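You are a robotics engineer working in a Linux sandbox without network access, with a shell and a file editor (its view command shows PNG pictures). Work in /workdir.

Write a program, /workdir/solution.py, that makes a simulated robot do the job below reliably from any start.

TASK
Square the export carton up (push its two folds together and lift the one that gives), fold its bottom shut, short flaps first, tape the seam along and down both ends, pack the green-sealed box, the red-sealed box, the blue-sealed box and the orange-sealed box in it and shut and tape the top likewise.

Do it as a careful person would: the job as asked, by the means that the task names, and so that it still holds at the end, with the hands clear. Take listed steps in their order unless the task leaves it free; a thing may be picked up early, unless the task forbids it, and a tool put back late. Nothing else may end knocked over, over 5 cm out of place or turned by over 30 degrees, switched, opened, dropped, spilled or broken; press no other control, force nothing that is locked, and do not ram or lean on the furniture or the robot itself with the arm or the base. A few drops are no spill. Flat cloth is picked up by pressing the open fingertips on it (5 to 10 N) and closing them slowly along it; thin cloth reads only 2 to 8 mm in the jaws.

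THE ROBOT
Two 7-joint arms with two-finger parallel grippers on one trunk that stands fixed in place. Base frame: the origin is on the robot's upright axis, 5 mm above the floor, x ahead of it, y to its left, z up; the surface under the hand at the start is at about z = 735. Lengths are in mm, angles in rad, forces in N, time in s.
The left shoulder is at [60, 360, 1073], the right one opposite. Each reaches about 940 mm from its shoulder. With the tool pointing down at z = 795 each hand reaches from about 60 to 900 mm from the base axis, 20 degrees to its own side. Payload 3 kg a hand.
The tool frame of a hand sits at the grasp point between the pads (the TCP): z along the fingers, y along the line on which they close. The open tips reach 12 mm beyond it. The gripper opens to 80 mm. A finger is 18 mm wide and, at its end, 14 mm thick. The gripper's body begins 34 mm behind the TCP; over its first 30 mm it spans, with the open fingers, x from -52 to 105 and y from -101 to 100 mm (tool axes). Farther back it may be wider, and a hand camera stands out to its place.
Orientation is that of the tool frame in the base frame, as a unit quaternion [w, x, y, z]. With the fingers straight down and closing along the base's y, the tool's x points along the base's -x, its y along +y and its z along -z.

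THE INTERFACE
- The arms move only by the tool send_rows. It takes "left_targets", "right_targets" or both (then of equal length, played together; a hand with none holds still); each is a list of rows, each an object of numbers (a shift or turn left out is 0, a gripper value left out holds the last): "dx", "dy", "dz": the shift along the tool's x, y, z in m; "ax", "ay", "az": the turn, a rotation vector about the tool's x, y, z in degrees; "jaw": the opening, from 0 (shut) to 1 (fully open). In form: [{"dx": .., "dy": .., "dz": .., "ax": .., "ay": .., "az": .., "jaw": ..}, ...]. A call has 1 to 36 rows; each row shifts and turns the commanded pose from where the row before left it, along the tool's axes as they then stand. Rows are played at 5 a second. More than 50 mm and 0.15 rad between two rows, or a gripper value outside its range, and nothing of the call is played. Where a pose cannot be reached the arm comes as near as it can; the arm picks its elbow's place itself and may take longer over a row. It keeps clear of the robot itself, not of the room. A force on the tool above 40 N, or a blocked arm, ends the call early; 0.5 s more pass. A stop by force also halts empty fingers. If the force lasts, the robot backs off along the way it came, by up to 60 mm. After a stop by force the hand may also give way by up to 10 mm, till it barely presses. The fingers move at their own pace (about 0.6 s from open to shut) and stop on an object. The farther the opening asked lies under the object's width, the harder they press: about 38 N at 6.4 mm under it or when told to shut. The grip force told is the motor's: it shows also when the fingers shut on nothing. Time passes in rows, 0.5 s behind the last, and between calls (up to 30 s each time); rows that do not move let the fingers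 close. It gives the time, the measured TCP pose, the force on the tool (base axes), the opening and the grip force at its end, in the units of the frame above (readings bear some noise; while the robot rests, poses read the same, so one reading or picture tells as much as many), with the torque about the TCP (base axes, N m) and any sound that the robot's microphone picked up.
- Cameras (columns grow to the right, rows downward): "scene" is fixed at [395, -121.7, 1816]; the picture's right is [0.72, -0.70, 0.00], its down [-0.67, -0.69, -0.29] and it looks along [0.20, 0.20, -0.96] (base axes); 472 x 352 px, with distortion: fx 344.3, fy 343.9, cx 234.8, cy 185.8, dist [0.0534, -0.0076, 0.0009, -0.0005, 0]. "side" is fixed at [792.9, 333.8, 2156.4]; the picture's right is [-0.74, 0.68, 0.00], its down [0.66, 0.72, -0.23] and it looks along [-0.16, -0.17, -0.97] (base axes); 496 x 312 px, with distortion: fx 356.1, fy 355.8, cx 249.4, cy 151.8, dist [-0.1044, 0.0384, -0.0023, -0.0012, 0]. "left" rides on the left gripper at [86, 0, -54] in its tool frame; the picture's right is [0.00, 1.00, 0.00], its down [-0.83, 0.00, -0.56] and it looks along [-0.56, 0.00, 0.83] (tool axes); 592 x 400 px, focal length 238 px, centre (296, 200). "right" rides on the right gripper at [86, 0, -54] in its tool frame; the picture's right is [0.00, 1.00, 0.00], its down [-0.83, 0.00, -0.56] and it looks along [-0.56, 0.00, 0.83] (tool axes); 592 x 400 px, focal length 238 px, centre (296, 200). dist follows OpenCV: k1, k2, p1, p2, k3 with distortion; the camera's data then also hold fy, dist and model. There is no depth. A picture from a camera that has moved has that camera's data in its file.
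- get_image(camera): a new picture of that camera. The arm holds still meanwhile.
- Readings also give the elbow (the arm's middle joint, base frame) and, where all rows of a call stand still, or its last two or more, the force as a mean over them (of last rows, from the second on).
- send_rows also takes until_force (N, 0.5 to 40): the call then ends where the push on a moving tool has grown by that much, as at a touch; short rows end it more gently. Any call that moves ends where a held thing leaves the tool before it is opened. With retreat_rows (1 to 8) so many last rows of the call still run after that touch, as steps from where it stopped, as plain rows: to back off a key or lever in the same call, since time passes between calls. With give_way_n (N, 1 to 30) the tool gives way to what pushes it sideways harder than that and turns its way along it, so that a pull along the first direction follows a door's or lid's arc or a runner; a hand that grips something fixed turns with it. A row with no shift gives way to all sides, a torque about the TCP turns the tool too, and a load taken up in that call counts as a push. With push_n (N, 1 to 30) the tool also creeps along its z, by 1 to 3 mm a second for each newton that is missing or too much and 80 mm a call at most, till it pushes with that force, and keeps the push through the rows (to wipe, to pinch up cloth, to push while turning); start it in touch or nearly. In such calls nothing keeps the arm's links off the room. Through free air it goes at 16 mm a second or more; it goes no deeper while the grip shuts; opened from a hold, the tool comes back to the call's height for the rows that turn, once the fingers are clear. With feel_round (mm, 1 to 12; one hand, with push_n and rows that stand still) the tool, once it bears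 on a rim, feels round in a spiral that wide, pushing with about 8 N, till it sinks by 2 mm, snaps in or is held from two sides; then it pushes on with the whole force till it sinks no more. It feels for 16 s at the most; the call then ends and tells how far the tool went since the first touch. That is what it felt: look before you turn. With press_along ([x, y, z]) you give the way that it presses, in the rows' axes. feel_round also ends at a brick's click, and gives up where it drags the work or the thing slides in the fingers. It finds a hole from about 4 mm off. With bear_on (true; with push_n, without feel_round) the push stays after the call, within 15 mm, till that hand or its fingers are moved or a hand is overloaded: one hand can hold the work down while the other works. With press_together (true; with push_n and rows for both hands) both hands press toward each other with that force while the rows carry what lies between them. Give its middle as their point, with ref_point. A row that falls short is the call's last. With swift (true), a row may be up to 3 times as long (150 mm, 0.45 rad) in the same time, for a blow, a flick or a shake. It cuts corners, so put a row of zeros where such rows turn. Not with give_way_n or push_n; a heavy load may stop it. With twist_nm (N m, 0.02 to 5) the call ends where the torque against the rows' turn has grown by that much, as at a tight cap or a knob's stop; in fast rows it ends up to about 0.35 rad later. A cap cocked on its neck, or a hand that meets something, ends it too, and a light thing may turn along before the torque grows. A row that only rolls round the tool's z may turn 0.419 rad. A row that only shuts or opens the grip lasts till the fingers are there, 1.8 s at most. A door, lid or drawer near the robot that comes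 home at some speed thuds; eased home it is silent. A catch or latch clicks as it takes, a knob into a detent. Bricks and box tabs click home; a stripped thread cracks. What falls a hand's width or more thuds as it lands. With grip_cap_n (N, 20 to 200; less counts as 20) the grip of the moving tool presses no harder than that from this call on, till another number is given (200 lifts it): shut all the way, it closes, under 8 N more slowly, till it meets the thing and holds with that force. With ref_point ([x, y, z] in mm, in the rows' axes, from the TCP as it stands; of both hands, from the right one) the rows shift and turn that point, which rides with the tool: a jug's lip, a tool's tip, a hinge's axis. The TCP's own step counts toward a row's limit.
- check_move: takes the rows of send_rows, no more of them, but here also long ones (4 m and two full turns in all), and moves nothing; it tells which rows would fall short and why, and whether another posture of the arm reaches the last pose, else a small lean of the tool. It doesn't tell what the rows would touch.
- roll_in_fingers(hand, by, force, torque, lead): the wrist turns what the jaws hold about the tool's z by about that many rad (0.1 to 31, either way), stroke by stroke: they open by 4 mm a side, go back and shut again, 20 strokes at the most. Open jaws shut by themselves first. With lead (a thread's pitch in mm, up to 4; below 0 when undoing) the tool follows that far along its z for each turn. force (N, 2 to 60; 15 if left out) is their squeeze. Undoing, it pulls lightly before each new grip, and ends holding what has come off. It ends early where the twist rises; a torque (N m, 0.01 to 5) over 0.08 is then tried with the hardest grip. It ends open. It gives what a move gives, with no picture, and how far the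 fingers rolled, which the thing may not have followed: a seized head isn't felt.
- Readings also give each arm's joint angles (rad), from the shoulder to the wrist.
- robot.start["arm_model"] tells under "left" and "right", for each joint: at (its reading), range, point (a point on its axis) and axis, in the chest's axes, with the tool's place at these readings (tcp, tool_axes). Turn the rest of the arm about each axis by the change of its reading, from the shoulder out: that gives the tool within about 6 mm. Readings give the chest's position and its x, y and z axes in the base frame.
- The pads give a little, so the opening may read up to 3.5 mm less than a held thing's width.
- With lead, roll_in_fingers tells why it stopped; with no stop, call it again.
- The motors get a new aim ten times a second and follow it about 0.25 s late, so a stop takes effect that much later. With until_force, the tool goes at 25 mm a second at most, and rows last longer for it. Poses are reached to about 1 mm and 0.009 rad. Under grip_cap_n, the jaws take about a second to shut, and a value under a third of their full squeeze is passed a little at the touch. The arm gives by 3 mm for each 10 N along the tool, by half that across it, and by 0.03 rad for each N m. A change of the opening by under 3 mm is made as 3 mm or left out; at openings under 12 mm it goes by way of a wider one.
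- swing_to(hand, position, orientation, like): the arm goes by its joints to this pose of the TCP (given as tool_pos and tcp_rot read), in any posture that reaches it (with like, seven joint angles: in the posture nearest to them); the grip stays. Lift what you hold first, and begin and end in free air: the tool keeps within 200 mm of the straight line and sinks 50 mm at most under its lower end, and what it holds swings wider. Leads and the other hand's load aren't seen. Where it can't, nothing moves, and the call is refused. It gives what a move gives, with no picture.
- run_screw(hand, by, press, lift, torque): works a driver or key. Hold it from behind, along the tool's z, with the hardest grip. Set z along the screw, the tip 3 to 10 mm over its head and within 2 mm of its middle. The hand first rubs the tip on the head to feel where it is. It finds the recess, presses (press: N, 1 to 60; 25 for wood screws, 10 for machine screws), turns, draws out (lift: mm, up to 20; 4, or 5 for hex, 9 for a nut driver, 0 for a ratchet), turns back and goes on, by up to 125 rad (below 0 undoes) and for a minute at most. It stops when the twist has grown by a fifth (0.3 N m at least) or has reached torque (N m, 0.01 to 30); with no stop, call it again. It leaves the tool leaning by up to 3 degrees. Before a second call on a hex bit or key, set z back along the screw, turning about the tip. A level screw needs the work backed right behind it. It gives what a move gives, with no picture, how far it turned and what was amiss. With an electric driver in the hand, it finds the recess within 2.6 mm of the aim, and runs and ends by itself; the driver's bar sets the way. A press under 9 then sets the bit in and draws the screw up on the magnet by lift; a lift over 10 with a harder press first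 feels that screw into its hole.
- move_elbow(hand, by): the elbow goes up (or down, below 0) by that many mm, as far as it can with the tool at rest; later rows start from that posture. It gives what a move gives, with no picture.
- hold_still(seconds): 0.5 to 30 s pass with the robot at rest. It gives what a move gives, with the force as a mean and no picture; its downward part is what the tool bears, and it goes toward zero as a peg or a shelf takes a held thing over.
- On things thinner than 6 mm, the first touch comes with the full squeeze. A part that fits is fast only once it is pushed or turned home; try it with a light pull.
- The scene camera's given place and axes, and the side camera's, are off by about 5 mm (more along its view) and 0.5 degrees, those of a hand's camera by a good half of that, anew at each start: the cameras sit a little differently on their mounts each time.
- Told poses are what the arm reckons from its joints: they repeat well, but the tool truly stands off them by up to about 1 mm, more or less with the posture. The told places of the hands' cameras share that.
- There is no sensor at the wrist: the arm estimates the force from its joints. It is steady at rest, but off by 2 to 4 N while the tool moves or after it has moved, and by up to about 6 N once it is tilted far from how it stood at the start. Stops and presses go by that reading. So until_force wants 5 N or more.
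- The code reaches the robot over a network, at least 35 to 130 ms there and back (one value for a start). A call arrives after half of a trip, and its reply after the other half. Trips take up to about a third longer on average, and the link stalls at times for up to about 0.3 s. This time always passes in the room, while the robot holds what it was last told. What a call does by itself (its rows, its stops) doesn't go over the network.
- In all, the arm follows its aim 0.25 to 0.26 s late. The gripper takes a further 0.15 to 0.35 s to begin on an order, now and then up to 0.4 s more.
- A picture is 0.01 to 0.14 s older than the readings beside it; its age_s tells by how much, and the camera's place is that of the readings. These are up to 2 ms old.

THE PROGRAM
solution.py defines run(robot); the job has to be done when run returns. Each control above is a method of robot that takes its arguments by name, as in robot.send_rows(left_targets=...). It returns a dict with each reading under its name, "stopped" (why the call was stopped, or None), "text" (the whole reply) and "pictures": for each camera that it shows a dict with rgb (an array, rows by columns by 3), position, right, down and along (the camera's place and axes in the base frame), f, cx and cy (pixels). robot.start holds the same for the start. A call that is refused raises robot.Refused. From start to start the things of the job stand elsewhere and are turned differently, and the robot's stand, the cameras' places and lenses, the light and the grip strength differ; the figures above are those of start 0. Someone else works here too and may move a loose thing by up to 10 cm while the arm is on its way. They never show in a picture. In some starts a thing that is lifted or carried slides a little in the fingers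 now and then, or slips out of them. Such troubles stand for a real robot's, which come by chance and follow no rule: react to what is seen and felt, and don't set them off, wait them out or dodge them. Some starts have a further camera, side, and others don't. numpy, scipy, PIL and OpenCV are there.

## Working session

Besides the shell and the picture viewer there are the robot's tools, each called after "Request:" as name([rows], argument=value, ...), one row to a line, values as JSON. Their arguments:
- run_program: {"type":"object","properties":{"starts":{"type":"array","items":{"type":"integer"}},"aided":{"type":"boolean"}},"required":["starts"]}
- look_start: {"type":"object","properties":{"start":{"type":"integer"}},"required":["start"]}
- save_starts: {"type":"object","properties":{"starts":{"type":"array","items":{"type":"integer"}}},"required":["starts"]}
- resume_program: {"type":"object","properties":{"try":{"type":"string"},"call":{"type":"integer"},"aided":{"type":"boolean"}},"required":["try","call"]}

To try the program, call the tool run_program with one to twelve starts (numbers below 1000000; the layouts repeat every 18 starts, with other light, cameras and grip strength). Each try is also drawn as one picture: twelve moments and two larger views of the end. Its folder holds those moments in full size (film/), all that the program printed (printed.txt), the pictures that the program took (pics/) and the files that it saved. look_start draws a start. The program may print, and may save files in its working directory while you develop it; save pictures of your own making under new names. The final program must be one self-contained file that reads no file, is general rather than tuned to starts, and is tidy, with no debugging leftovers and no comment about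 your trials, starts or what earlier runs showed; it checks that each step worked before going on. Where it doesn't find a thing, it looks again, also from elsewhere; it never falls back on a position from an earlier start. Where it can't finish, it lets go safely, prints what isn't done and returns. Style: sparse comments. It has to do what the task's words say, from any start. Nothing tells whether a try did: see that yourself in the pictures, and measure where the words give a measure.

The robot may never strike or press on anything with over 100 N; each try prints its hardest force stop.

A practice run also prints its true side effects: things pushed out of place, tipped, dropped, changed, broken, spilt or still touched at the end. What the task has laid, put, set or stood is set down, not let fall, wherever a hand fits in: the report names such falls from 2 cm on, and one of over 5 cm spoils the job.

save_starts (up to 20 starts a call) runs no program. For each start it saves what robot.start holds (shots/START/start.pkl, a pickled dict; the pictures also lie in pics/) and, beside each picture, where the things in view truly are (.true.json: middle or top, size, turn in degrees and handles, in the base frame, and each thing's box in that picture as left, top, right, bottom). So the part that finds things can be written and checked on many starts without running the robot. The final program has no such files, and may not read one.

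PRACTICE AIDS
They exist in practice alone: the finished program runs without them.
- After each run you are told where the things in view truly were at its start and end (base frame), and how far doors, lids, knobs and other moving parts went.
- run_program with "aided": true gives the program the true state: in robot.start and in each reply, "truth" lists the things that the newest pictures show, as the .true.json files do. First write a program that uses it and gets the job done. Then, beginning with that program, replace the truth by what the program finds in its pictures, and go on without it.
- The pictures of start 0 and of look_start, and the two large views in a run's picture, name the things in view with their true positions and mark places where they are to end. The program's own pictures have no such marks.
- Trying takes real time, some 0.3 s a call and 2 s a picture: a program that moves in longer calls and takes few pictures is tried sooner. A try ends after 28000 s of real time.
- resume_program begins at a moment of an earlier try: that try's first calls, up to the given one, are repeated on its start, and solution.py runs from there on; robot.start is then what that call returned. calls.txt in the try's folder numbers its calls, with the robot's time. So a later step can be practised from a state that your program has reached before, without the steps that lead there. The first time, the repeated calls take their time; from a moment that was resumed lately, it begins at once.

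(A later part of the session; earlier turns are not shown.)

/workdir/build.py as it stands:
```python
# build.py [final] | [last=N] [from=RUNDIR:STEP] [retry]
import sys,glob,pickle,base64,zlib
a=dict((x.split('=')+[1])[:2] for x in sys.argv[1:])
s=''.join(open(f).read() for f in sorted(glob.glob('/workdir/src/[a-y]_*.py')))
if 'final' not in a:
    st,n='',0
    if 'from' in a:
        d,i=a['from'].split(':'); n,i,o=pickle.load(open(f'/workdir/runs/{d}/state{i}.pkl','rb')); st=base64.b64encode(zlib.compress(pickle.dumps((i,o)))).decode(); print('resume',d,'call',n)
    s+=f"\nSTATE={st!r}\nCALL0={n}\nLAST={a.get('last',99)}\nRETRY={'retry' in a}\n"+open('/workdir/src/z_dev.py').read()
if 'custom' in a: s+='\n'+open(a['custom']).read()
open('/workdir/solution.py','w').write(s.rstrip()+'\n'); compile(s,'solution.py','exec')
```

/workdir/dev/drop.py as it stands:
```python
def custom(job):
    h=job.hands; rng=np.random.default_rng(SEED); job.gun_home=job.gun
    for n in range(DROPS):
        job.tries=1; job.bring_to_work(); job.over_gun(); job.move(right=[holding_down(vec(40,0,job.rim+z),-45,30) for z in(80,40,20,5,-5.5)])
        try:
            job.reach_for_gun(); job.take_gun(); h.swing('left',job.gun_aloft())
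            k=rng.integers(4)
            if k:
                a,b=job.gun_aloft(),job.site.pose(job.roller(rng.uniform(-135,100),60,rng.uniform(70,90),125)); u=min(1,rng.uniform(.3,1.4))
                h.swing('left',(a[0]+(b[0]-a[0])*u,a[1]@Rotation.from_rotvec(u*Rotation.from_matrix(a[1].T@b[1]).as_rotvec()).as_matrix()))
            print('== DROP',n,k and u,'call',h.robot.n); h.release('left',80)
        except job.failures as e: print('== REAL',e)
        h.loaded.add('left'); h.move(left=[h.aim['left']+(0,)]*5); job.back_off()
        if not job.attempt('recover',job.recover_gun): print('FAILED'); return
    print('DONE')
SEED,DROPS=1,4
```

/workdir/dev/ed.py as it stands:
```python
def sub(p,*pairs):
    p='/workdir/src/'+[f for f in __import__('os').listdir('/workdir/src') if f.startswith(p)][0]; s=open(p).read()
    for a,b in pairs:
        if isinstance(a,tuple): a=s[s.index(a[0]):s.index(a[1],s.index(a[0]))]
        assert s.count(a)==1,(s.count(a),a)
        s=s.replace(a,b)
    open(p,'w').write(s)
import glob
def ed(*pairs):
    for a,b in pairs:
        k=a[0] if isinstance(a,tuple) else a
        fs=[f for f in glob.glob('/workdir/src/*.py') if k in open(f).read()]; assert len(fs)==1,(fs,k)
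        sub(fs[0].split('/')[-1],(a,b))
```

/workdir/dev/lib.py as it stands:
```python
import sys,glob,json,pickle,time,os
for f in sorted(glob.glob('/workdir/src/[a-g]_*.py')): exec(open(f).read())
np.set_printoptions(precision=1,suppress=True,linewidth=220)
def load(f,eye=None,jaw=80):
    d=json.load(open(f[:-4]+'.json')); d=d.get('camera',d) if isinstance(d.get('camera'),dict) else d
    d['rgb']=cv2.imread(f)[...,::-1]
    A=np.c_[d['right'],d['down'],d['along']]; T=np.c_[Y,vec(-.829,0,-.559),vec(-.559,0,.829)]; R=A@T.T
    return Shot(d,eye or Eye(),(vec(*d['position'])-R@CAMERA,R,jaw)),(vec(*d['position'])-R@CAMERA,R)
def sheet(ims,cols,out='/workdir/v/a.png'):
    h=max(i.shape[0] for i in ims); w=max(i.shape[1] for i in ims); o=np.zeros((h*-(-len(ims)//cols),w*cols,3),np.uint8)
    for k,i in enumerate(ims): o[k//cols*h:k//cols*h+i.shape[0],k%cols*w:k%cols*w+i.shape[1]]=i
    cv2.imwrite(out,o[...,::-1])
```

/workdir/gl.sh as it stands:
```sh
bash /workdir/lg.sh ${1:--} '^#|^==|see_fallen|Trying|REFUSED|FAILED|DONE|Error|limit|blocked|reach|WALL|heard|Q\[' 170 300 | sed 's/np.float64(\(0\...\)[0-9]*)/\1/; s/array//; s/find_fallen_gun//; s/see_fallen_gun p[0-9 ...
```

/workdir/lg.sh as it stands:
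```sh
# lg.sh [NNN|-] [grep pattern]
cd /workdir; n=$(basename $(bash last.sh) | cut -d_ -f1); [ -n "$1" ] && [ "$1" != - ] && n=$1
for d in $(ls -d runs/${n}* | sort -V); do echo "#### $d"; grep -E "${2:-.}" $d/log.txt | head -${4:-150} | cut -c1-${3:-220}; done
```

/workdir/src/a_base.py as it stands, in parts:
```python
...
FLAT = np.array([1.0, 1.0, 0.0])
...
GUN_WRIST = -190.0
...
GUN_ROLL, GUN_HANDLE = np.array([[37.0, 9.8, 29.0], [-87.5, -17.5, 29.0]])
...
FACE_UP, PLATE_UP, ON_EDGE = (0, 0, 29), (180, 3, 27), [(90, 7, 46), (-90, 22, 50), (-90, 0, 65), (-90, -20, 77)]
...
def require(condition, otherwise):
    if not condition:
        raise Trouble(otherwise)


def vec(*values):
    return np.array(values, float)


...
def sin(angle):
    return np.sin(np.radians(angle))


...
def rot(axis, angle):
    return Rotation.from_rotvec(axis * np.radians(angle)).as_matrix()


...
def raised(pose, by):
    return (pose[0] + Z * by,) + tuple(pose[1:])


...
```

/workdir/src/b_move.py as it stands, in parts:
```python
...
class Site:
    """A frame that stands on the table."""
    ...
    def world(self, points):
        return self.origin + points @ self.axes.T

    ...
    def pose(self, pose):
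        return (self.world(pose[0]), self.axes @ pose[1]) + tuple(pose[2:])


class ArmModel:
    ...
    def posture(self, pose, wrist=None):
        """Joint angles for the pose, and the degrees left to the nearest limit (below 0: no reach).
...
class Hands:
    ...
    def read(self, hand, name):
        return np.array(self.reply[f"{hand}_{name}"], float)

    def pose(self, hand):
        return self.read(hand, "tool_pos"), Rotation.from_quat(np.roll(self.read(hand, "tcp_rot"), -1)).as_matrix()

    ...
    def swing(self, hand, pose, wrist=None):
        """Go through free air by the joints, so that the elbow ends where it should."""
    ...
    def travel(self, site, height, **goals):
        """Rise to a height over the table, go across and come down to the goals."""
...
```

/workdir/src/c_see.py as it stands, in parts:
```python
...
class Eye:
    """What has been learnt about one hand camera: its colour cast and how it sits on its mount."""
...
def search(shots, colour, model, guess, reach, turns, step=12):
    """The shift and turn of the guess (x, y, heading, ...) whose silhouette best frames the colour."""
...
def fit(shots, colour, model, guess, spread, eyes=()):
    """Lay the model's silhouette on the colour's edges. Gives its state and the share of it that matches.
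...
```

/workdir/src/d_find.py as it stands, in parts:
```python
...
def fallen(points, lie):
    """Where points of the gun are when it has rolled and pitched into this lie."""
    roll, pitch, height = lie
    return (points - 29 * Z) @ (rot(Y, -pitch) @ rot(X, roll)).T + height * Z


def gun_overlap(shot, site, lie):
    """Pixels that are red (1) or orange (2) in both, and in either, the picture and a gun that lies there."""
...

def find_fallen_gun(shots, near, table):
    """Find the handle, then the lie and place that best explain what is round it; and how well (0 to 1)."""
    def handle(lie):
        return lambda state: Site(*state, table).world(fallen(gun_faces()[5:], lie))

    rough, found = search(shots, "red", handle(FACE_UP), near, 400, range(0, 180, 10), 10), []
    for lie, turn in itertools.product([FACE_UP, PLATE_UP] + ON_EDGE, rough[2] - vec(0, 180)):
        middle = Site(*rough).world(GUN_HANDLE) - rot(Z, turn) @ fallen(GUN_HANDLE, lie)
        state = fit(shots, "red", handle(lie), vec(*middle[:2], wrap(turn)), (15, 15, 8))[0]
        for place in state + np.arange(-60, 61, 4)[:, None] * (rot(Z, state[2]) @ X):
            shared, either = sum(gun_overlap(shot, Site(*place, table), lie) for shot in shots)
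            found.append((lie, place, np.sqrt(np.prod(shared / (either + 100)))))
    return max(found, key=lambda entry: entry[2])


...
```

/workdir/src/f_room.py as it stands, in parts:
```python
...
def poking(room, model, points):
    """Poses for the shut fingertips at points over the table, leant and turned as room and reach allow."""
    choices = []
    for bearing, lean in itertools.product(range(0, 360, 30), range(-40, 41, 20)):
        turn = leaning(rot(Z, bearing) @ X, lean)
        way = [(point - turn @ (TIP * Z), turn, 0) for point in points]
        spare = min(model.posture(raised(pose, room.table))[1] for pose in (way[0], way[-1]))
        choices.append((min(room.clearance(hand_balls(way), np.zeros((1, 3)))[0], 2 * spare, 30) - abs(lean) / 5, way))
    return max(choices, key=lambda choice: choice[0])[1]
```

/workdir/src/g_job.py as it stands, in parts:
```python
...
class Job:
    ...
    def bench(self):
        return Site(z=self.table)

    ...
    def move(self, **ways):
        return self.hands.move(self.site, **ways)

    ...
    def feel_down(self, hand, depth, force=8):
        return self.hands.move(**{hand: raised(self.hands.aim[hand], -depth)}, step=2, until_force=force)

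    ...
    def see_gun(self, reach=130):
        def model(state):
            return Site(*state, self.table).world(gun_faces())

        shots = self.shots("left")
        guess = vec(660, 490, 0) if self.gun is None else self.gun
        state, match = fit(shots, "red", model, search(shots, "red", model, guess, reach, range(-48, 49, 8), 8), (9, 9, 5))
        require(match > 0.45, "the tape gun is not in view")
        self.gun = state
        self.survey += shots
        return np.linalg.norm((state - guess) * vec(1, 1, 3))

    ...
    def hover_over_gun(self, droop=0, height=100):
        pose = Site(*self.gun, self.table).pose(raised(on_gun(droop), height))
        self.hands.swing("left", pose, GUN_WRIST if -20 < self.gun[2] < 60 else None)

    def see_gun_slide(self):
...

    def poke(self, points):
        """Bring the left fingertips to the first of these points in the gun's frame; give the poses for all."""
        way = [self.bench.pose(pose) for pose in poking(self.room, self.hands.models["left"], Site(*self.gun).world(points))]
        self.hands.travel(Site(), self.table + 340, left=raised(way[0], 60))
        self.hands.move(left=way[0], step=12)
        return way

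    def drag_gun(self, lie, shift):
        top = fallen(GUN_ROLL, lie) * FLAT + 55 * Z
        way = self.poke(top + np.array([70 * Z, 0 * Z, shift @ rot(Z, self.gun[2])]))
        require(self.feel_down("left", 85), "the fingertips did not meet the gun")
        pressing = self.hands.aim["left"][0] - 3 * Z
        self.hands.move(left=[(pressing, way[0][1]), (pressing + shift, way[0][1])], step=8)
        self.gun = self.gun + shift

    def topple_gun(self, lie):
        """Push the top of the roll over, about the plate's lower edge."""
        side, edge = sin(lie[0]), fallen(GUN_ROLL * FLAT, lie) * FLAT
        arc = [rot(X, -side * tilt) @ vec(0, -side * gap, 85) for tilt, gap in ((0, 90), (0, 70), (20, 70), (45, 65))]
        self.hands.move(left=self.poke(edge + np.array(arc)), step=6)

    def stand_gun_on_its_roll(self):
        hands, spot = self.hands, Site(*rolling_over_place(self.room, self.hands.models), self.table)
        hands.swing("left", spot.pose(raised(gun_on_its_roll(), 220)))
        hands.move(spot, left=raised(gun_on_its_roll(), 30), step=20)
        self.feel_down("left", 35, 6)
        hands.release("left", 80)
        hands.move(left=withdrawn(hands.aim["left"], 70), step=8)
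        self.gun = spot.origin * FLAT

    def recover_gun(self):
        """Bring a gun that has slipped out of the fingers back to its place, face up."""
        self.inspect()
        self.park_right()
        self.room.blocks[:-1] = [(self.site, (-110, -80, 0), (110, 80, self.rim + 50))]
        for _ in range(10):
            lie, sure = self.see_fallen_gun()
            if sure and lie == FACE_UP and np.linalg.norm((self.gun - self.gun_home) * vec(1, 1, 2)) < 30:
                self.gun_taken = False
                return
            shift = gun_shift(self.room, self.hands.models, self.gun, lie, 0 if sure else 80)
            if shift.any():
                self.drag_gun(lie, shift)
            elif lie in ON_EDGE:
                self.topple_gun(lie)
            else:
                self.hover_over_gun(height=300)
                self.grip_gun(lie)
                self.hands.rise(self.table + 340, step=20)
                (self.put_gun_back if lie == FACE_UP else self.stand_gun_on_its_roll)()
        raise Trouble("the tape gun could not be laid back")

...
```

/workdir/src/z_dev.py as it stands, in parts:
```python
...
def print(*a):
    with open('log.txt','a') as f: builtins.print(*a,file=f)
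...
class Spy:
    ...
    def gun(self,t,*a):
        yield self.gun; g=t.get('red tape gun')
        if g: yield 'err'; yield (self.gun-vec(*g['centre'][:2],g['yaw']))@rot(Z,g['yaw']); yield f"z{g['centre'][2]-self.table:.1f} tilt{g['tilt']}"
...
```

```bash
cd /workdir && python3 - <<'E'
exec(open('/workdir/dev/ed.py').read())
ed(('''        self.hands.swing("left", pose, GUN_WRIST if -20 < self.gun[2] < 60 else None)
''','''        joints, spare = self.hands.models["left"].posture(pose, GUN_WRIST)
        self.hands.swing("left", pose, GUN_WRIST if spare > 0 and abs(joints[2]) < 1.25 else None)
'''),
(('    def poke(self, points):','    def stand_gun_on_its_roll'),'''    def drag_gun(self, lie, shift):
        """Press the fingertips on the roll and draw it along; a gun on edge topples that way."""
        hands, top = self.hands, Site(*self.gun).world(fallen(GUN_ROLL, lie)) * FLAT + 55 * Z
        start = self.bench.pose(poking(self.room, hands.models["left"], [top + 70 * Z, top, top + shift]))
        hands.travel(Site(), self.table + 340, left=raised(start, 60))
        hands.move(left=start, step=12)
        require(self.feel_down("left", 85), "the fingertips did not meet the gun")
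        pressing = hands.aim["left"][0] - 3 * Z
        hands.move(left=[(pressing, start[1]), (pressing + shift, start[1])], step=8)
        self.gun = self.gun + shift

'''),
('''            if shift.any():
                self.drag_gun(lie, shift)
            elif lie in ON_EDGE:
                self.topple_gun(lie)
''','''            if shift.any():
                self.drag_gun(lie, shift)
            elif lie in ON_EDGE:
                self.drag_gun(lie, rot(Z, self.gun[2]) @ Y * 90 * sin(lie[0]))
'''),
('''    """Poses for the shut fingertips at points over the table, leant and turned as room and reach allow."""''',
'''    """The shut fingertips at the first point, leant and turned as room and reach allow at all the points."""'''),
('''- abs(lean) / 5, way))''','''- abs(lean) / 5, way[0]))'''))
E
python3 build.py from=091_start40:9 custom=dev/drop.py
```

```text
resume 091_start40 call 158
```

Request:
resume_program(try="091_start40", call=158, aided=true)

```text
start 40: the program ran to its end; ended at 1229 s after 437 calls; force stops 2, the hardest at 40 N; side effects: none; picture: runs/096_start40/film.png
truly, at the start (base frame, mm): green-sealed box middle [700.0, -342.0, 806.0], turned 34.0 degrees; export carton inside top [524.0, 155.0, 818.0], turned -155.0 degrees; red-sealed box middle [670.0, -293.0, 806.0], turned 34.0 degrees; blue-sealed box middle [636.0, -246.0, 806.0], turned 34.0 degrees; orange-sealed box middle [606.0, -196.0, 806.0], turned 34.0 degrees; ribbed foam stand middle [652.0, -270.0, 756.0], turned 34.0 degrees; export carton left wall middle [581.0, 104.0, 747.0], turned to 2.0 degrees (shut 90.0, open 0.0); export carton left top flap middle [627.0, 5.0, 747.0], turned to 0.0 degrees (shut 90.0, open 0.0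); carton leaflet middle [943.0, 44.0, 872.0], turned -100.0 degrees; export carton left bottom flap middle [534.0, 204.0, 747.0], turned to 0.0 degrees (shut 90.0, open 0.0); export carton front top flap middle [601.0, -12.0, 741.0], turned to 0.0 degrees (shut 90.0, open 0.0); export carton front bottom flap middle [505.0, 195.0, 741.0], turned to 0.0 degrees (shut 90.0, open 0.0)
truly, at the end (base frame, mm): export carton middle [409.0, -35.0, 891.0], turned -30.0 degrees; green-sealed box middle [700.0, -342.0, 806.0], turned 34.0 degrees; export carton inside top [447.0, 32.0, 960.0], turned -30.0 degrees; red-sealed box middle [670.0, -293.0, 806.0], turned 34.0 degrees; blue-sealed box middle [636.0, -246.0, 806.0], turned 34.0 degrees; orange-sealed box middle [606.0, -196.0, 806.0], turned 34.0 degrees; export carton back bottom flap middle [471.0, 72.0, 989.0], turned to 52.7 degrees (shut 90.0, open 0.0); export carton back wall middle [486.0, 98.0, 891.0], turned to 90.1 degrees (shut 90.0, open 0.0); export carton right bottom flap middle [507.0, -3.0, 964.0], turned to 87.2 degrees (shut 90.0, open 0.0); export carton left bottom flap middle [388.0, 66.0, 964.0], turned to 87.3 degrees (shut 90.0, open 0.0); export carton front bottom flap middle [424.0, -8.0, 989.0], turned to 53.1 degrees (shut 90.0, open 0.0); export carton right wall middle [540.0, -22.0, 891.0], turned to 89.9 degrees (shut 90.0, open 0.0); export carton left wall middle [355.0, 85.0, 891.0], turned to 89.9 degrees (shut 90.0, open 0.0); red tape gun middle [657.0, 405.0, 768.0], turned 15.0 degrees; ribbed foam stand middle [652.0, -270.0, 756.0], turned 34.0 degrees; export carton back top flap middle [485.0, 97.0, 777.0], turned to 1.3 degrees (shut 90.0, open 0.0)
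truly, parts that move: export carton left wall turns from 90 (shut) to 0 (open) degrees: 2 at the start, 2 to 89.9 on the way, 89.9 at the end; export carton left top flap turns from 90 (shut) to 0 (open) degrees: 0 at the start, 0 to 1.4 on the way, 1.3 at the end; export carton left bottom flap turns from 90 (shut) to 0 (open) degrees: 0 at the start, 0 to 90.6 on the way, 87.3 at the end; export carton front top flap turns from 90 (shut) to 0 (open) degrees: 0 at the start, 0 to 4.9 on the way, 1.5 at the end; export carton front bottom flap turns from 90 (shut) to 0 (open) degrees: 0 at the start, 0 to 90.4 on the way, 53.1 at the end; export carton back bottom flap turns from 90 (shut) to 0 (open) degrees: 49.1 at the start, 49.1 to 90.3 on the way, 52.7 at the end; export carton right bottom flap turns from 90 (shut) to 0 (open) degrees: 87.5 at the start, 87.2 to 90.6 on the way, 87.2 at the end; export carton back wall turns from 90 (shut) to 0 (open) degrees: 90.9 at the start, 90.1 to 90.9 on the way, 90.1 at the end
```

```bash
cd /workdir && bash gl.sh | grep -v "row 1 (row 1" | head -110
```

```text
#### runs/096_start40
== DROP 0 1 call 181
  182  l F[5 -3 -4] w80.0  heard: thud stopped in row 1 (right hand): the force on the tool passed its limit at 40 N (the readings are from after the stop)
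== REAL stopped in row 1 (right hand): the force on the tool passed its limit at 40 N (the readings are from after the stop); the commanded pose is now the measured one
#  ((0, 0, 29), ([704.9,  37.2,  63.2]), 0.77)
*  err [-2.   0.1  0.2] z28.9 tilt0
# gun_shift [ 30. 150.   0.]
#  ((0, 0, 29), ([737.1, 186.1,  62.8]), 0.82)
*  err [-1.7 -1.  -0.2] z28.9 tilt0
# gun_shift [0. 0. 0.]
#  ((0, 0, 29), ([661. , 405.8,  14.3]), 0.84)
*  err [-0.1 -0.2  0.3] z28.9 tilt0
== DROP 1 1 call 270
  271  l F[5 -3 -3] w80.0  heard: thud
#  ((180, 3, 27), ([364.8, 310.2,  10. ]), 0.70)
* 
# gun_shift [180.   0.   0.]
#  ((90, 7, 46), ([406.5, 293.3, -13.4]), 0.21)
#  ((180, 3, 27), ([386.9, 308.4,  13.3]), 0.53)
*  err [-1.4 -1.3  0.3] z26.9 tilt175
# gun_shift [180.   0.   0.]
  311 drag_gun l F[0 -1 -1] w0.0  stopped in row 17 (left hand): the force on the tool passed its limit at 40 N (the readings are from after the stop)
#  ((180, 3, 27), ([479.3, 308.6,  15.1]), 0.54)
#  ((180, 3, 27), ([478.9, 308.5,  15.3]), 0.65)
*  err [-1.4 -1.2  0.3] z26.9 tilt176
# gun_shift [90.  0.  0.]
#  ((180, 3, 27), ([548.7, 308.2,  16.6]), 0.66)
*  err [-0.8 -1.7 -0.4] z26.9 tilt176
# gun_shift [0. 0. 0.]
# rolling_over_place [500. 200. 150.]
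#  ((-90, -20, 77), ([514.7, 166.2, 158.9]), 0.85)
*  err [-1.3  1.4 -0.1] z76.9 tilt90
# gun_shift [30. 60.  0.]
#  ((0, 0, 29), ([552.4, 279.5, 170.5]), 0.76)
*  err [-1.6  1.2 -0.5] z28.9 tilt0
# gun_shift [0. 0. 0.]
#  ((0, 0, 29), ([661. , 406.6,  14.9]), 0.82)
*  err [ 0.1  0.6 -0.1] z28.9 tilt0
== DROP 2 1 call 413
  414  l F[5 -5 -1] w79.7  heard: thud, thud
#  ((-90, 0, 65), ([ 691.9,  393.4, -106.6]), 0.31)
#  ((180, 3, 27), ([ 715.4,  397.6, -100.7]), 0.72)
*  err [-0.6  0.3 -0.7] z26.9 tilt176
# gun_shift [  0. -90.   0.]
#  ((180, 3, 27), ([717.4, 319.8, -99.8]), 0.70)
*  err [-2.9 -0.  -0.8] z26.9 tilt176
# gun_shift [0. 0. 0.]
# rolling_over_place [500. 200. 150.]
#  ((-90, -20, 77), ([514.5, 168.7, 159.6]), 0.85)
*  err [-1.3  2.  -0.4] z76.9 tilt90
# gun_shift [30. 60.  0.]
#  ((0, 0, 29), ([550.2, 293.3, 180.3]), 0.76)
*  err [ -2.2   0.7 360.3] z28.9 tilt0
# gun_shift [0. 0. 0.]
#  ((0, 0, 29), ([660. , 405.5,  14.7]), 0.83)
*  err [-0.2 -0.5 -0.3] z28.9 tilt0
== DROP 3 1 call 525
  526  l F[5 -4 -2] w80.0  heard: thud
#  ((-90, 22, 50), ([396.5, 343.1, -86.2]), 0.25)
#  ((0, 0, 29), ([ 383.8,  420.7, -120.3]), 0.76)
*  err [ 1.2  0.5 -0.3] z28.9 tilt0
# gun_shift [ 90. -90.   0.]
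#  ((0, 0, 29), ([ 402.7,  395.9, -115.9]), 0.73)
*  err [0.7 1.2 0.1] z28.9 tilt0
# gun_shift [ 30. -60.   0.]
#  ((0, 0, 29), ([ 426.5,  339.8, -111.9]), 0.73)
*  err [1.5 2.2 0.1] z28.9 tilt0
# gun_shift [0. 0. 0.]
#  ((0, 0, 29), ([656.4, 404.7,  14.7]), 0.83)
*  err [-0.6 -0.1 -0.3] z28.9 tilt0
DONE
```

```bash
cd /workdir && sed -i 's/^SEED,DROPS=.*/SEED,DROPS=2,5/' dev/drop.py && python3 build.py from=091_start49:9 custom=dev/drop.py; python3 build.py from=091_start38:9 custom=dev/drop.py;  python3 build.py from=091_start43:9 custom=dev/drop.py
```

```text
resume 091_start49 call 197
resume 091_start38 call 156
resume 091_start43 call 211
```

Request:
resume_program(try="091_start43", call=211, aided=true)

```text
start 43: the program ran to its end; ended at 1261 s after 424 calls; force stops 1, the hardest at 40 N; side effects: none; picture: runs/097_start43/film.png
truly, at the start (base frame, mm): green-sealed box middle [684.0, -241.0, 803.0], turned 103.0 degrees; export carton inside top [646.0, 157.0, 815.0], turned 166.0 degrees; red-sealed box middle [627.0, -252.0, 803.0], turned 103.0 degrees; blue-sealed box middle [571.0, -267.0, 803.0], turned 103.0 degrees; orange-sealed box middle [514.0, -277.0, 803.0], turned 103.0 degrees; export carton back wall middle [484.0, 127.0, 747.0], turned to 178.0 degrees (shut 90.0, open 0.0); export carton back bottom flap middle [512.0, 237.0, 747.0], turned to 0.0 degrees (shut 90.0, open 0.0); export carton front bottom flap middle [657.0, 200.0, 738.0], turned to 0.0 degrees (shut 90.0, open 0.0); export carton left wall middle [658.0, 83.0, 745.0], turned to 2.0 degrees (shut 90.0, open 0.0); export carton left bottom flap middle [685.0, 189.0, 745.0], turned to 0.0 degrees (shut 90.0, open 0.0);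 export carton back top flap middle [456.0, 17.0, 747.0], turned to 0.0 degrees (shut 90.0, open 0.0); export carton right top flap middle [427.0, 28.0, 741.0], turned to -0.0 degrees (shut 90.0, open 0.0); export carton front top flap middle [601.0, -20.0, 738.0], turned to 0.0 degrees (shut 90.0, open 0.0); red tape gun middle [573.0, 388.0, 765.0], turned 17.0 degrees; export carton left top flap middle [631.0, -24.0, 745.0], turned to 0.0 degrees (shut 90.0, open 0.0); ribbed foam stand middle [599.0, -260.0, 753.0], turned 103.0 degrees
truly, at the end (base frame, mm): export carton middle [403.0, -33.0, 888.0], turned -33.0 degrees; green-sealed box middle [684.0, -241.0, 803.0], turned 103.0 degrees; export carton inside top [445.0, 31.0, 957.0], turned -33.0 degrees; red-sealed box middle [627.0, -252.0, 803.0], turned 103.0 degrees; blue-sealed box middle [571.0, -267.0, 803.0], turned 103.0 degrees; orange-sealed box middle [514.0, -277.0, 803.0], turned 103.0 degrees; export carton back bottom flap middle [473.0, 68.0, 987.0], turned to 52.7 degrees (shut 90.0, open 0.0); export carton left bottom flap middle [388.0, 67.0, 961.0], turned to 88.4 degrees (shut 90.0, open 0.0); export carton back wall middle [490.0, 93.0, 888.0], turned to 91.7 degrees (shut 90.0, open 0.0); export carton right bottom flap middle [504.0, -7.0, 961.0], turned to 88.3 degrees (shut 90.0, open 0.0); export carton front bottom flap middle [419.0, -8.0, 986.0], turned to 52.9 degrees (shut 90.0, open 0.0); export carton left wall middle [357.0, 88.0, 888.0], turned to 88.3 degrees (shut 90.0, open 0.0); ribbed foam stand middle [599.0, -260.0, 753.0], turned 103.0 degrees; export carton right wall middle [536.0, -28.0, 888.0], turned to 88.3 degrees (shut 90.0, open 0.0); red tape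 gun middle [574.0, 387.0, 765.0], turned 18.0 degrees; export carton back top flap middle [490.0, 93.0, 774.0], turned to 1.2 degrees (shut 90.0, open 0.0)
truly, parts that move: export carton back wall turns from 90 (shut) to 0 (open) degrees: 178 at the start, 45 to 178 on the way, 91.7 at the end; export carton back bottom flap turns from 90 (shut) to 0 (open) degrees: 0 at the start, -91.8 to 90.3 on the way, 52.7 at the end; export carton front bottom flap turns from 90 (shut) to 0 (open) degrees: 0 at the start, -91.3 to 90.3 on the way, 52.9 at the end; export carton left wall turns from 90 (shut) to 0 (open) degrees: 2 at the start, 2 to 135 on the way, 88.3 at the end; export carton left bottom flap turns from 90 (shut) to 0 (open) degrees: 0 at the start, 0 to 140.9 on the way, 88.4 at the end; export carton back top flap turns from 90 (shut) to 0 (open) degrees: 0 at the start, -0.1 to 2 on the way, 1.2 at the end; export carton right top flap turns from 90 (shut) to 0 (open) degrees: -0 at the start, -0 to -0 on the way, -0 at the end; export carton front top flap turns from 90 (shut) to 0 (open) degrees: 0 at the start, 0 to 4.5 on the way, 1.5 at the end
```

```bash
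cd /workdir && bash gl.sh | grep -v "row 1 (row 1" | head -110
```

```text
#### runs/097_start43
== DROP 0 0.4011075363486066 call 234
  235  l F[2 -2 0] w80.0  heard: thud
#  ((0, 0, 29), ([394. , 179. ,   8.9]), 0.74)
*  err [ 0.7 -2.1 -0.1] z29.2 tilt0
# gun_shift [180.  90.   0.]
#  ((0, 0, 29), ([572.3, 269.3,   8.6]), 0.84)
*  err [-0.8 -0.5  0.6] z29.2 tilt0
# gun_shift [0. 0. 0.]
Trying to recover: the tape gun is not in view
#  ((0, 0, 29), ([573.5, 387.5,  17.8]), 0.85)
*  err [-0.6 -0.3 -0.2] z29.2 tilt0
== REAL the tape gun is not in view
  311 back_off l F[-1 -1 -1] w20.0 Q[125 32 -126 141 30 46 -183] r F[-3 -1 3] w80.0 
  312 stations l F[0 -2 -1] w20.0 Q[125 33 -127 140 29 49 -183] r F[-1 0 4] w80.0 
#  ((0, 0, 29), ([573.6, 387.6,  17.8]), 0.85)
*  err [-0.5 -0.3 -0.2] z29.2 tilt0
== DROP 2 0.5066911807032637 call 357
  358  l F[2 -3 1] w80.0  heard: thud
#  ((-90, -20, 77), ([356.3, 329.5,  24.8]), 0.18)
#  ((180, 3, 27), ([331.1, 341.7,  45.4]), 0.65)
*  err [-2.4  1.7  2.4] z27.2 tilt174
# gun_shift [180.  30.   0.]
  386 drag_gun l F[2 -2 2] w0.0  stopped in row 5 (left hand): the force on the tool passed its limit at 40 N (the readings are from after the stop)
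#  ((180, 3, 27), ([337.4, 341.6,  44.5]), 0.61)
  398 view_from_above WALL[54 85 281] swing l F[0 -2 -1] w80.0 
  399 view_from_above WALL[54 85 281] l F[0 -2 -1] w80.0 
#  ((180, 3, 27), ([339.6, 339.5,  43.8]), 0.63)
*  err [-2.7 -2.2 -0.2] z29.2 tilt179
# gun_shift [180.  30.   0.]
#  ((180, 3, 27), ([518.4, 363.4,  50.3]), 0.64)
*  err [-1.8 -2.   0.3] z28.2 tilt176
# gun_shift [0. 0. 0.]
# rolling_over_place [700. 450.  30.]
#  ((-90, -20, 77), ([686.9, 437.7,  27.8]), 0.71)
*  err [ 7.9  0.  -0.2] z78.2 tilt90
# gun_shift [0. 0. 0.]
#  ((0, 0, 29), ([729. , 360.7,  50.1]), 0.83)
*  err [ 1.2 -0.3  0.1] z29.2 tilt0
# gun_shift [0. 0. 0.]
Trying to recover: the tape gun is not in view
#  ((0, 0, 29), ([572.2, 386.6,  17.8]), 0.85)
*  err [-0.9 -0.1 -0.2] z29.2 tilt0
== DROP 3 0.9184922290584707 call 495
  496  l F[5 -1 2] w80.0  heard: thud
#  ((0, 0, 29), ([331.9, 184.1,  16.1]), 0.73)
*  err [ 0.9 -0.1  2.1] z29.2 tilt0
# gun_shift [180. 150.   0.]
#  ((0, 0, 29), ([509.4, 330.1,  14.6]), 0.83)
*  err [-0.8 -0.8  0.6] z29.2 tilt0
# gun_shift [0. 0. 0.]
Trying to recover: the tape gun is not in view
#  ((0, 0, 29), ([573.6, 388. ,  17.7]), 0.85)
*  err [-1.3  0.5 -0.3] z29.2 tilt0
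== DROP 4 0 call 576
  577  l F[-1 -2 0] w80.0  heard: thud
  580 back_off WALL[105 133 272] l F[-1 -2 0] w20.0 r F[-4 -1 4] w79.8 
  581 stations WALL[102 130 272] l F[-1 -1 0] w20.0 r F[-4 0 3] w79.8 
  582 stations WALL[102 130 273] swing r F[-2 0 3] w79.8 
#  ((0, 0, 29), ([494.5, 237.9,  28.1]), 0.83)
*  err [-0.9 -0.8  0.1] z29.2 tilt0
# gun_shift [90. 60.  0.]
#  ((0, 0, 29), ([584.4, 297.8,  27.8]), 0.83)
*  err [ 0.3 -0.4 -0.2] z29.2 tilt0
# gun_shift [0. 0. 0.]
Trying to recover: the tape gun is not in view
#  ((0, 0, 29), ([572.9, 386.6,  17.6]), 0.84)
*  err [-1.2 -0.1 -0.4] z29.2 tilt0
DONE
```

```bash
cd /workdir && grep -n -E "^  (21[2-9]|22[0-9]|23[0-4]|26[0-9]|27[0-9]|30[0-9]|31[01]) |see_gun" runs/097_start43/log.txt | head -70 | cut -c1-170; grep -E "^(22[4-9]|26[5-9]|27[0-5]|30[5-9]|31[01]) " runs/097_start43/q.txt | cut -c1-120
```

```text
1:  212 stations swing r F[-4 2 3] w80.0 
2:  213 stations swing l F[1 -2 -1] w79.8 
3:  214 stations l F[1 -1 -1] w79.8 r F[-4 0 3] w80.0 
5:  217 over_gun swing l F[-1 -2 0] w79.8 
6:  218 over_gun l F[0 -4 -1] w79.8 
7:  219  r F[-3 1 22] w79.5 
8:  220 over_gun l F[-1 -3 -1] w79.8 
9:  221 over_gun l F[0 -3 -2] w79.8 
10:  222 over_gun l F[-2 -2 0] w79.8 
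11:* see_gun p3 m0.68 [572.4 387.8  17.6] err [-0.6 -0.   0.6] z29.2 tilt0
12:  224 hover_over_gun swing l F[-1 -3 0] w79.8 
13:  225 hover_over_gun l F[-1 -3 0] w79.8 
14:* see_gun p4 m0.49 [572.9 389.1  17.8] err [0.2 1.1 0.8] z29.2 tilt0
15:  227 grip_gun l F[0 -3 1] w54.5 
16:  228 grip_gun l F[0 -2 0] w49.5 
17:  229 grip_gun l F[-1 -3 2] w22.0 
18:  231 grip_gun l F[-1 -1 -6] w22.0 
19:  233  swing l F[-1 -3 -6] w22.0 
20:  234  swing l F[0 -2 -4] w22.0 
47:  260 view_from_above l F[0 -2 0] w79.8 
48:  262 view_from_above l F[0 -2 1] w79.8 
49:  263 view_from_above l F[1 -4 0] w79.8 
53:  265 hover_over_gun swing l F[-2 -2 0] w79.8 
54:  266 grip_gun l F[0 0 -1] w49.8 
55:  267 grip_gun l F[0 -3 0] w49.8 
56:  268 grip_gun l F[-2 -2 1] w22.0 
57:  270 grip_gun l F[0 -2 -6] w22.0 
58:  271 recover_gun l F[-1 -2 -5] w22.0 
59:  272 put_gun_back swing l F[-1 -3 -4] w22.0 
60:  274 hover_over_gun swing l F[-2 -3 -4] w22.0 
61:  275 put_gun_back l F[-2 -1 -1] w22.0 
62:  276 put_gun_back l F[-1 -1 0] w50.0 
63:  277 put_gun_back l F[-1 -1 -1] w80.0 
64:* see_gun p15 m0.42 [572.6 388.   17.7] err [-1.3  0.5 -0.3] z29.2 tilt0
66:  279 back_off l F[-1 -2 -2] w80.0 
85:  300 over_gun l F[-3 -1 0] w80.0 
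86:  301  r F[-1 2 21] w79.5 
87:  302 over_gun l F[0 -1 -1] w80.0 
88:  303 over_gun l F[0 -1 0] w80.0 
89:  304 over_gun l F[-1 -2 -2] w80.0 
90:* see_gun p22 m0.69 [573.6 387.1  17.7] err [-0.7 -0.8 -0.3] z29.2 tilt0
91:  306 hover_over_gun swing l F[-1 -1 -1] w80.0 
92:  307 hover_over_gun l F[-1 -1 -1] w80.0 
93:* see_gun p23 m0.42 [573.6 387.1  17.7] err [-0.7 -0.8 -0.3] z29.2 tilt0
95:  309  l F[0 -2 0] w0.0 
96:  310 back_off l F[0 -2 0] w20.0 
97:  311 back_off l F[-1 -1 -1] w20.0 Q[125 32 -126 141 30 46 -183] r F[-3 -1 3] w80.0 
129:* see_gun p32 m0.69 [573.8 387.3  17.8] err [-0.4 -0.6 -0.2] z29.2 tilt0
132:* see_gun p33 m0.50 [573.8 388.8  17.9] err [ 0.   0.8 -0.1] z29.2 tilt0
239:* see_gun p55 m0.43 [572.6 388.   17.7] err [-0.   1.1 -0.3] z29.2 tilt0
265:* see_gun p62 m0.66 [572.9 386.8  17.9] err [-0.2 -0.2 -0.1] z29.2 tilt0
268:* see_gun p63 m0.50 [572.8 387.8  17.8] err [ 0.   0.9 -0.2] z29.2 tilt0
318:* see_gun p74 m0.44 [572.6 388.   17.7] err [-2.2  0.8 -0.3] z29.2 tilt0
344:* see_gun p81 m0.69 [574.3 387.6  17.7] err [-0.7 -0.1 -0.3] z29.2 tilt0
347:* see_gun p82 m0.48 [574.2 389.3  17.9] err [-0.4  1.5 -0.1] z29.2 tilt0
396:* see_gun p93 m0.40 [572.6 388.   17.7] err [-1.   1.4 -0.3] z29.2 tilt0
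224 swing_to hover_over_gun 473.9 [58 16 -50 149 36 8 -186][187 275 1362][540 359 865] [43 6 -6 129 45 41 -100][150 -290
225 send_rows hover_over_gun 474.7 [58 16 -50 149 36 8 -186][187 274 1362][540 359 865] [43 6 -6 129 45 41 -100][150 -29
227 send_rows grip_gun 476.3 [35 21 -25 146 43 1 -193][230 283 1341][540 360 820] [43 6 -6 129 45 41 -100][150 -289 1379
228 send_rows grip_gun 478.1 [15 29 -5 143 41 -8 -192][280 309 1309][541 360 764] [43 6 -6 129 45 41 -100][150 -289 1379
229 send_rows grip_gun 479.8 [14 29 -4 143 40 -8 -192][280 310 1309][540 360 765] [43 6 -6 129 45 41 -100][150 -289 1379
265 swing_to hover_over_gun 557.1 [16 -16 -1 142 -11 40 -149][53 363 1400][536 246 1064] [0 -17 0 131 0 65 0][50 -360 13
266 send_rows grip_gun 561.1 [19 18 -11 145 -41 3 -120][230 316 1348][535 246 820] [0 -17 0 131 0 65 0][50 -360 1399][52
267 send_rows grip_gun 562.9 [29 30 -21 141 -46 -6 -113][270 279 1310][535 246 765] [0 -17 0 131 0 65 0][50 -360 1399][5
268 send_rows grip_gun 564.6 [28 29 -20 141 -46 -6 -113][270 281 1310][535 246 765] [0 -17 0 131 0 65 0][50 -360 1399][5
270 send_rows grip_gun 566.8 [11 10 -1 147 -34 9 -129][193 336 1370][534 246 864] [0 -17 0 131 0 65 0][50 -360 1399][520
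271 send_rows recover_gun 569.8 [13 -17 2 141 -9 42 -151][45 360 1399][535 246 1076] [0 -17 0 131 0 65 0][50 -360 1399][
272 swing_to put_gun_back 571.2 [16 -22 0 149 -17 43 -123][18 372 1397][487 263 1045] [0 -17 0 131 0 65 0][50 -360 1399]
274 swing_to hover_over_gun 575.0 [59 16 -50 149 35 8 -185][186 275 1362][540 359 865] [0 -17 0 131 0 65 0][50 -360 1399
275 send_rows put_gun_back 579.8 [14 29 -5 144 35 -9 -188][279 312 1310][540 360 765] [0 -17 0 131 0 65 0][50 -360 1399]
306 swing_to hover_over_gun 628.1 [59 16 -50 149 35 8 -185][186 274 1362][540 358 865] [43 5 -7 130 46 41 -100][147 -292
307 send_rows hover_over_gun 628.9 [59 16 -50 149 35 8 -185][186 274 1362][540 358 865] [43 5 -7 130 46 41 -100][147 -29
309 send_rows  631.9 [59 16 -50 149 35 8 -185][186 274 1362][541 359 865] [43 5 -7 130 46 41 -100][147 -292 1380][478 9 
310 send_rows back_off 633.6 [59 16 -50 149 34 8 -185][186 274 1362][541 359 865] [43 5 -7 130 46 41 -100][147 -292 1380
311 send_rows back_off 637.2 [125 32 -126 141 30 46 -183][43 219 1367][540 358 1076] [42 -3 -7 126 36 51 -89][114 -325 1
```

```bash
cd /workdir && for d in runs/089* runs/090* runs/091*; do echo -n "$d: "; grep "see_gun " $d/log.txt | awk '{printf "%s ",$4}'; echo; done; ls runs/097_start43/pics | head -50 | tr '\n' ' '
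```

```text
runs/089_start10: m1.00 m0.80 m0.75 m0.69 m0.08 m0.07 m0.08 
runs/089_start11: m0.97 m0.72 
runs/089_start12: m1.00 m0.75 m0.78 m0.62 m0.76 m0.62 
runs/089_start5: m1.00 m0.75 m0.73 m0.66 m0.72 m0.66 
runs/089_start8: m1.00 m0.83 
runs/089_start9: m0.98 m0.73 m0.75 m0.57 m0.71 m0.63 m0.83 m0.67 m0.72 m0.54 
runs/090_start11: m0.98 m0.73 m0.74 m0.59 m0.77 m0.61 m0.75 m0.57 m0.73 m0.58 m0.42 m0.41 m0.45 m0.14 
runs/090_start13: m0.99 m0.72 
runs/090_start14: m1.00 m0.65 m0.63 m0.65 m0.63 m0.59 
runs/090_start15: m1.00 m0.77 m0.75 m0.57 m0.79 m0.62 
runs/090_start16: m1.00 m0.78 m0.81 m0.51 m0.79 m0.55 
runs/090_start17: m1.00 m0.83 m0.87 m0.58 m0.85 m0.60 
runs/090_start8: m1.00 m0.81 m0.81 m0.60 m0.82 m0.59 
runs/091_start36: m1.00 m0.77 m0.75 m0.65 m0.73 m0.67 m0.76 m0.64 
runs/091_start37: m0.97 m0.76 m0.73 m0.64 m0.76 m0.68 
runs/091_start38: m0.95 m0.69 m0.76 m0.61 m0.68 m0.63 
runs/091_start40: m1.00 m0.69 m0.68 m0.57 m0.00 m0.00 m0.00 
runs/091_start43: m0.97 m0.71 m0.65 m0.49 m0.64 m0.50 
runs/091_start49: m0.97 m0.76 m0.82 m0.61 m0.73 m0.58 
251_right.json 251_right.png 255_left.json 255_left.png 256_right.json 256_right.png 263_left.json 263_left.png 267_left.json 267_left.png 271_left.json 271_left.png 273_left.json 273_left.png 285_left.json 285_left.png 286_right.json 286_right.png 291_left.json 291_left.png 294_left.json 294_left.png 304_left.json 304_left.png 307_left.json 307_left.png 313_left.json 313_left.png 317_left.json 317_left.png 322_left.json 322_left.png 329_left.json 329_left.png 330_right.json 330_right.png 335_left.json 335_left.png 338_left.json 338_left.png 342_left.json 342_left.png 343_right.json 343_right.png 351_left.json 351_left.png 354_left.json 354_left.png 362_left.json 362_left.png 
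```

```bash
cd /workdir && ls runs/091_start43/pics | head -8; cat > dev/t22.py <<'E'
exec(open('/workdir/dev/lib.py').read())
for d in sorted(glob.glob('/workdir/runs/089*')+glob.glob('/workdir/runs/09[01]*')):
    if not os.path.exists(d+'/state4.pkl'): continue
    o=pickle.load(open(d+'/state4.pkl','rb'))[2]; e=Eye(); e.gain=o['eyes']['left']['gain']; e.mount=o['eyes']['left']['mount']
    pics=sorted(glob.glob(d+'/pics/*.png'),key=lambda f:int(os.path.basename(f).split('_')[0])); pics=[p for p in pics if not os.path.basename(p).startswith('000')]
    out=[]
    for l in open(d+'/log.txt'):
        m=re.match(r'\* see_gun p(\d+) m(\S+) \[([^]]*)\]',l)
        if m and int(m[1])<=len(pics):
            s,_=load(pics[int(m[1])-1],e); g=vec(*map(float,m[3].split())); sh,ei=gun_overlap(s,Site(*g,o['table']),FACE_UP)
            out.append(f'{m[2]}/{np.sqrt(np.prod(sh/(ei+100))):.2f}')
    print(d[-11:],*out)
E
python3 dev/t22.py
```

```text
000_left.json
000_left.png
000_right.json
000_right.png
000_scene.json
000_scene.png
000_side.json
000_side.png
089_start10 1.00/0.83 0.80/0.81 0.75/0.80 0.69/0.88 0.08/0.00 0.07/0.00 0.08/0.00
089_start11 0.97/0.84 0.72/0.81
089_start12 1.00/0.81 0.75/0.82 0.78/0.82 0.62/0.90 0.76/0.82 0.62/0.90
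/089_start5 1.00/0.82 0.75/0.82 0.73/0.81 0.66/0.89 0.72/0.83 0.66/0.89
/089_start8 1.00/0.79 0.83/0.83
/089_start9 0.98/0.80 0.73/0.83 0.75/0.82 0.57/0.89 0.71/0.82 0.63/0.90 0.83/0.78 0.67/0.80 0.72/0.80 0.54/0.89
090_start11 0.98/0.83 0.73/0.81 0.74/0.81 0.59/0.89 0.77/0.81 0.61/0.89 0.75/0.81 0.57/0.89 0.73/0.80 0.58/0.89 0.42/0.00 0.41/0.00 0.45/0.29 0.14/0.24
090_start13 0.99/0.78 0.72/0.81
090_start14 1.00/0.84 0.65/0.80 0.63/0.79 0.65/0.85 0.63/0.80 0.59/0.86
090_start15 1.00/0.78 0.77/0.82 0.75/0.82 0.57/0.91 0.79/0.82 0.62/0.91
090_start16 1.00/0.81 0.78/0.83 0.81/0.82 0.51/0.89 0.79/0.83 0.55/0.89
090_start17 1.00/0.79 0.83/0.83 0.87/0.83 0.58/0.90 0.85/0.82 0.60/0.91
/090_start8 1.00/0.79 0.81/0.83 0.81/0.83 0.60/0.90 0.82/0.83 0.59/0.90
091_start36 1.00/0.82 0.77/0.82 0.75/0.81 0.65/0.88 0.73/0.82 0.67/0.87 0.76/0.82 0.64/0.89
091_start37 0.97/0.83 0.76/0.80 0.73/0.82 0.64/0.90 0.76/0.80 0.68/0.90
091_start38 0.95/0.85 0.69/0.83 0.76/0.82 0.61/0.89 0.68/0.83 0.63/0.89
091_start40 1.00/0.81 0.69/0.82 0.68/0.82 0.57/0.89 0.00/0.00 0.00/0.00 0.00/0.00
091_start43 0.97/0.84 0.71/0.81 0.65/0.82 0.49/0.88 0.64/0.81 0.50/0.88
091_start49 0.97/0.77 0.76/0.82 0.82/0.82 0.61/0.90 0.73/0.82 0.58/0.91
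```

```bash
cd /workdir && grep -E "^(39[0-9]) " runs/097_start43/q.txt | cut -c1-100; python3 - <<'E'
exec(open('/workdir/dev/ed.py').read())
ed(('''def find_fallen_gun(''','''def gun_likeness(shots, site, lie):
    shared, either = sum(gun_overlap(shot, site, lie) for shot in shots)
    return np.sqrt(np.prod(shared / (either + 100)))


def find_fallen_gun('''),
('''            shared, either = sum(gun_overlap(shot, Site(*place, table), lie) for shot in shots)
            found.append((lie, place, np.sqrt(np.prod(shared / (either + 100)))))
''','''            found.append((lie, place, gun_likeness(shots, Site(*place, table), lie)))
'''),
('''        state, match = fit(shots, "red", model, search(shots, "red", model, guess, reach, range(-48, 49, 8), 8), (9, 9, 5))
        require(match > 0.45, "the tape gun is not in view")
''','''        state = fit(shots, "red", model, search(shots, "red", model, guess, reach, range(-48, 49, 8), 8), (9, 9, 5))[0]
        require(gun_likeness(shots, Site(*state, self.table), FACE_UP) > 0.6, "the tape gun is not in view")
'''))
E
```

```text
390 send_rows view_from_above 772.1 [-2 -13 -2 125 0 83 0][69 363 1399][486 391 1106] [0 -17 0 131 0
392 swing_to view_from_above 773.6 [13 -11 0 123 0 83 0][80 355 1399][486 258 1106] [0 -17 0 131 0 6
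393 send_rows view_from_above 774.4 [13 -11 0 123 0 83 0][81 355 1399][487 258 1106] [0 -17 0 131 0 
395 swing_to view_from_above 780.2 [-3 -46 0 152 0 90 0][-112 352 1351][312 373 1106] [0 -17 0 131 0
396 send_rows view_from_above 781.0 [-3 -46 0 152 0 90 0][-111 352 1351][312 373 1106] [0 -17 0 131 
398 swing_to view_from_above 782.7 [24 -41 1 148 0 87 -1][-72 417 1366][314 244 1106] [0 -17 0 131 0
399 send_rows view_from_above 783.5 [24 -41 1 148 0 87 -1][-72 417 1366][314 245 1106] [0 -17 0 131 
```

```bash
cd /workdir && sed -i 's/^SEED,DROPS=.*/SEED,DROPS=3,5/' dev/drop.py && python3 build.py from=091_start49:9 custom=dev/drop.py
```

```text
resume 091_start49 call 197
```

Request:
resume_program(try="091_start49", call=197, aided=true)

```text
start 49: the program ran to its end; ended at 727 s after 178 calls; force stops 0; side effects: ship gun on the floor; picture: runs/098_start49/film.png
truly, at the start (base frame, mm): green-sealed box middle [616.0, -224.0, 816.0], turned 15.0 degrees; export carton inside top [741.0, 217.0, 827.0], turned 178.0 degrees; red-sealed box middle [603.0, -168.0, 816.0], turned 15.0 degrees; blue-sealed box middle [586.0, -112.0, 816.0], turned 15.0 degrees; orange-sealed box middle [573.0, -56.0, 816.0], turned 15.0 degrees; export carton back wall middle [589.0, 152.0, 760.0], turned to 178.0 degrees (shut 90.0, open 0.0); export carton right wall middle [559.0, 153.0, 753.0], turned to 2.0 degrees (shut 90.0, open 0.0); export carton back bottom flap middle [593.0, 266.0, 760.0], turned to 0.0 degrees (shut 90.0, open 0.0); export carton back top flap middle [586.0, 38.0, 760.0], turned to 0.0 degrees (shut 90.0, open 0.0); ribbed foam stand middle [594.0, -140.0, 766.0], turned 15.0 degrees; export carton front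 bottom flap middle [743.0, 261.0, 751.0], turned to 0.0 degrees (shut 90.0, open 0.0); export carton left wall middle [769.0, 146.0, 757.0], turned to 2.0 degrees (shut 90.0, open 0.0); export carton left bottom flap middle [773.0, 256.0, 757.0], turned to 0.0 degrees (shut 90.0, open 0.0); export carton front top flap middle [736.0, 34.0, 751.0], turned to 0.0 degrees (shut 90.0, open 0.0)
truly, at the end (base frame, mm): export carton middle [459.0, 107.0, 900.0], turned -25.0 degrees; green-sealed box middle [616.0, -224.0, 816.0], turned 15.0 degrees; export carton inside top [491.0, 177.0, 970.0], turned -25.0 degrees; red-sealed box middle [603.0, -168.0, 816.0], turned 15.0 degrees; blue-sealed box middle [586.0, -112.0, 816.0], turned 15.0 degrees; orange-sealed box middle [573.0, -56.0, 816.0], turned 15.0 degrees; export carton right bottom flap middle [554.0, 148.0, 974.0], turned to 87.6 degrees (shut 90.0, open 0.0); export carton back bottom flap middle [512.0, 218.0, 999.0], turned to 52.7 degrees (shut 90.0, open 0.0); export carton right wall middle [589.0, 132.0, 900.0], turned to 89.4 degrees (shut 90.0, open 0.0); export carton front bottom flap middle [472.0, 135.0, 999.0], turned to 52.8 degrees (shut 90.0, open 0.0); export carton back wall middle [524.0, 246.0, 900.0], turned to 90.6 degrees (shut 90.0, open 0.0); export carton left bottom flap middle [429.0, 205.0, 974.0], turned to 87.6 degrees (shut 90.0, open 0.0); export carton right top flap middle [589.0, 132.0, 791.0], turned to -0.0 degrees (shut 90.0, open 0.0); export carton left wall middle [394.0, 221.0, 900.0], turned to 89.4 degrees (shut 90.0, open 0.0); export carton back top flap middle [524.0, 245.0, 787.0], turned to 1.5 degrees (shut 90.0, open 0.0); ribbed foam stand middle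 [594.0, -140.0, 766.0], turned 15.0 degrees
truly, parts that move: export carton back wall turns from 90 (shut) to 0 (open) degrees: 178 at the start, 45 to 178 on the way, 90.6 at the end; export carton right wall turns from 90 (shut) to 0 (open) degrees: 2 at the start, 2 to 135 on the way, 89.4 at the end; export carton back bottom flap turns from 90 (shut) to 0 (open) degrees: 0 at the start, -91.7 to 90.3 on the way, 52.7 at the end; export carton back top flap turns from 90 (shut) to 0 (open) degrees: 0 at the start, -0.2 to 1.7 on the way, 1.5 at the end; export carton front bottom flap turns from 90 (shut) to 0 (open) degrees: 0 at the start, -91.4 to 90.3 on the way, 52.8 at the end; export carton left wall turns from 90 (shut) to 0 (open) degrees: 2 at the start, 2 to 135 on the way, 89.4 at the end; export carton left bottom flap turns from 90 (shut) to 0 (open) degrees: 0 at the start, 0 to 142.6 on the way, 87.6 at the end; export carton front top flap turns from 90 (shut) to 0 (open) degrees: 0 at the start, -0.1 to 5.5 on the way, 1.5 at the end
```

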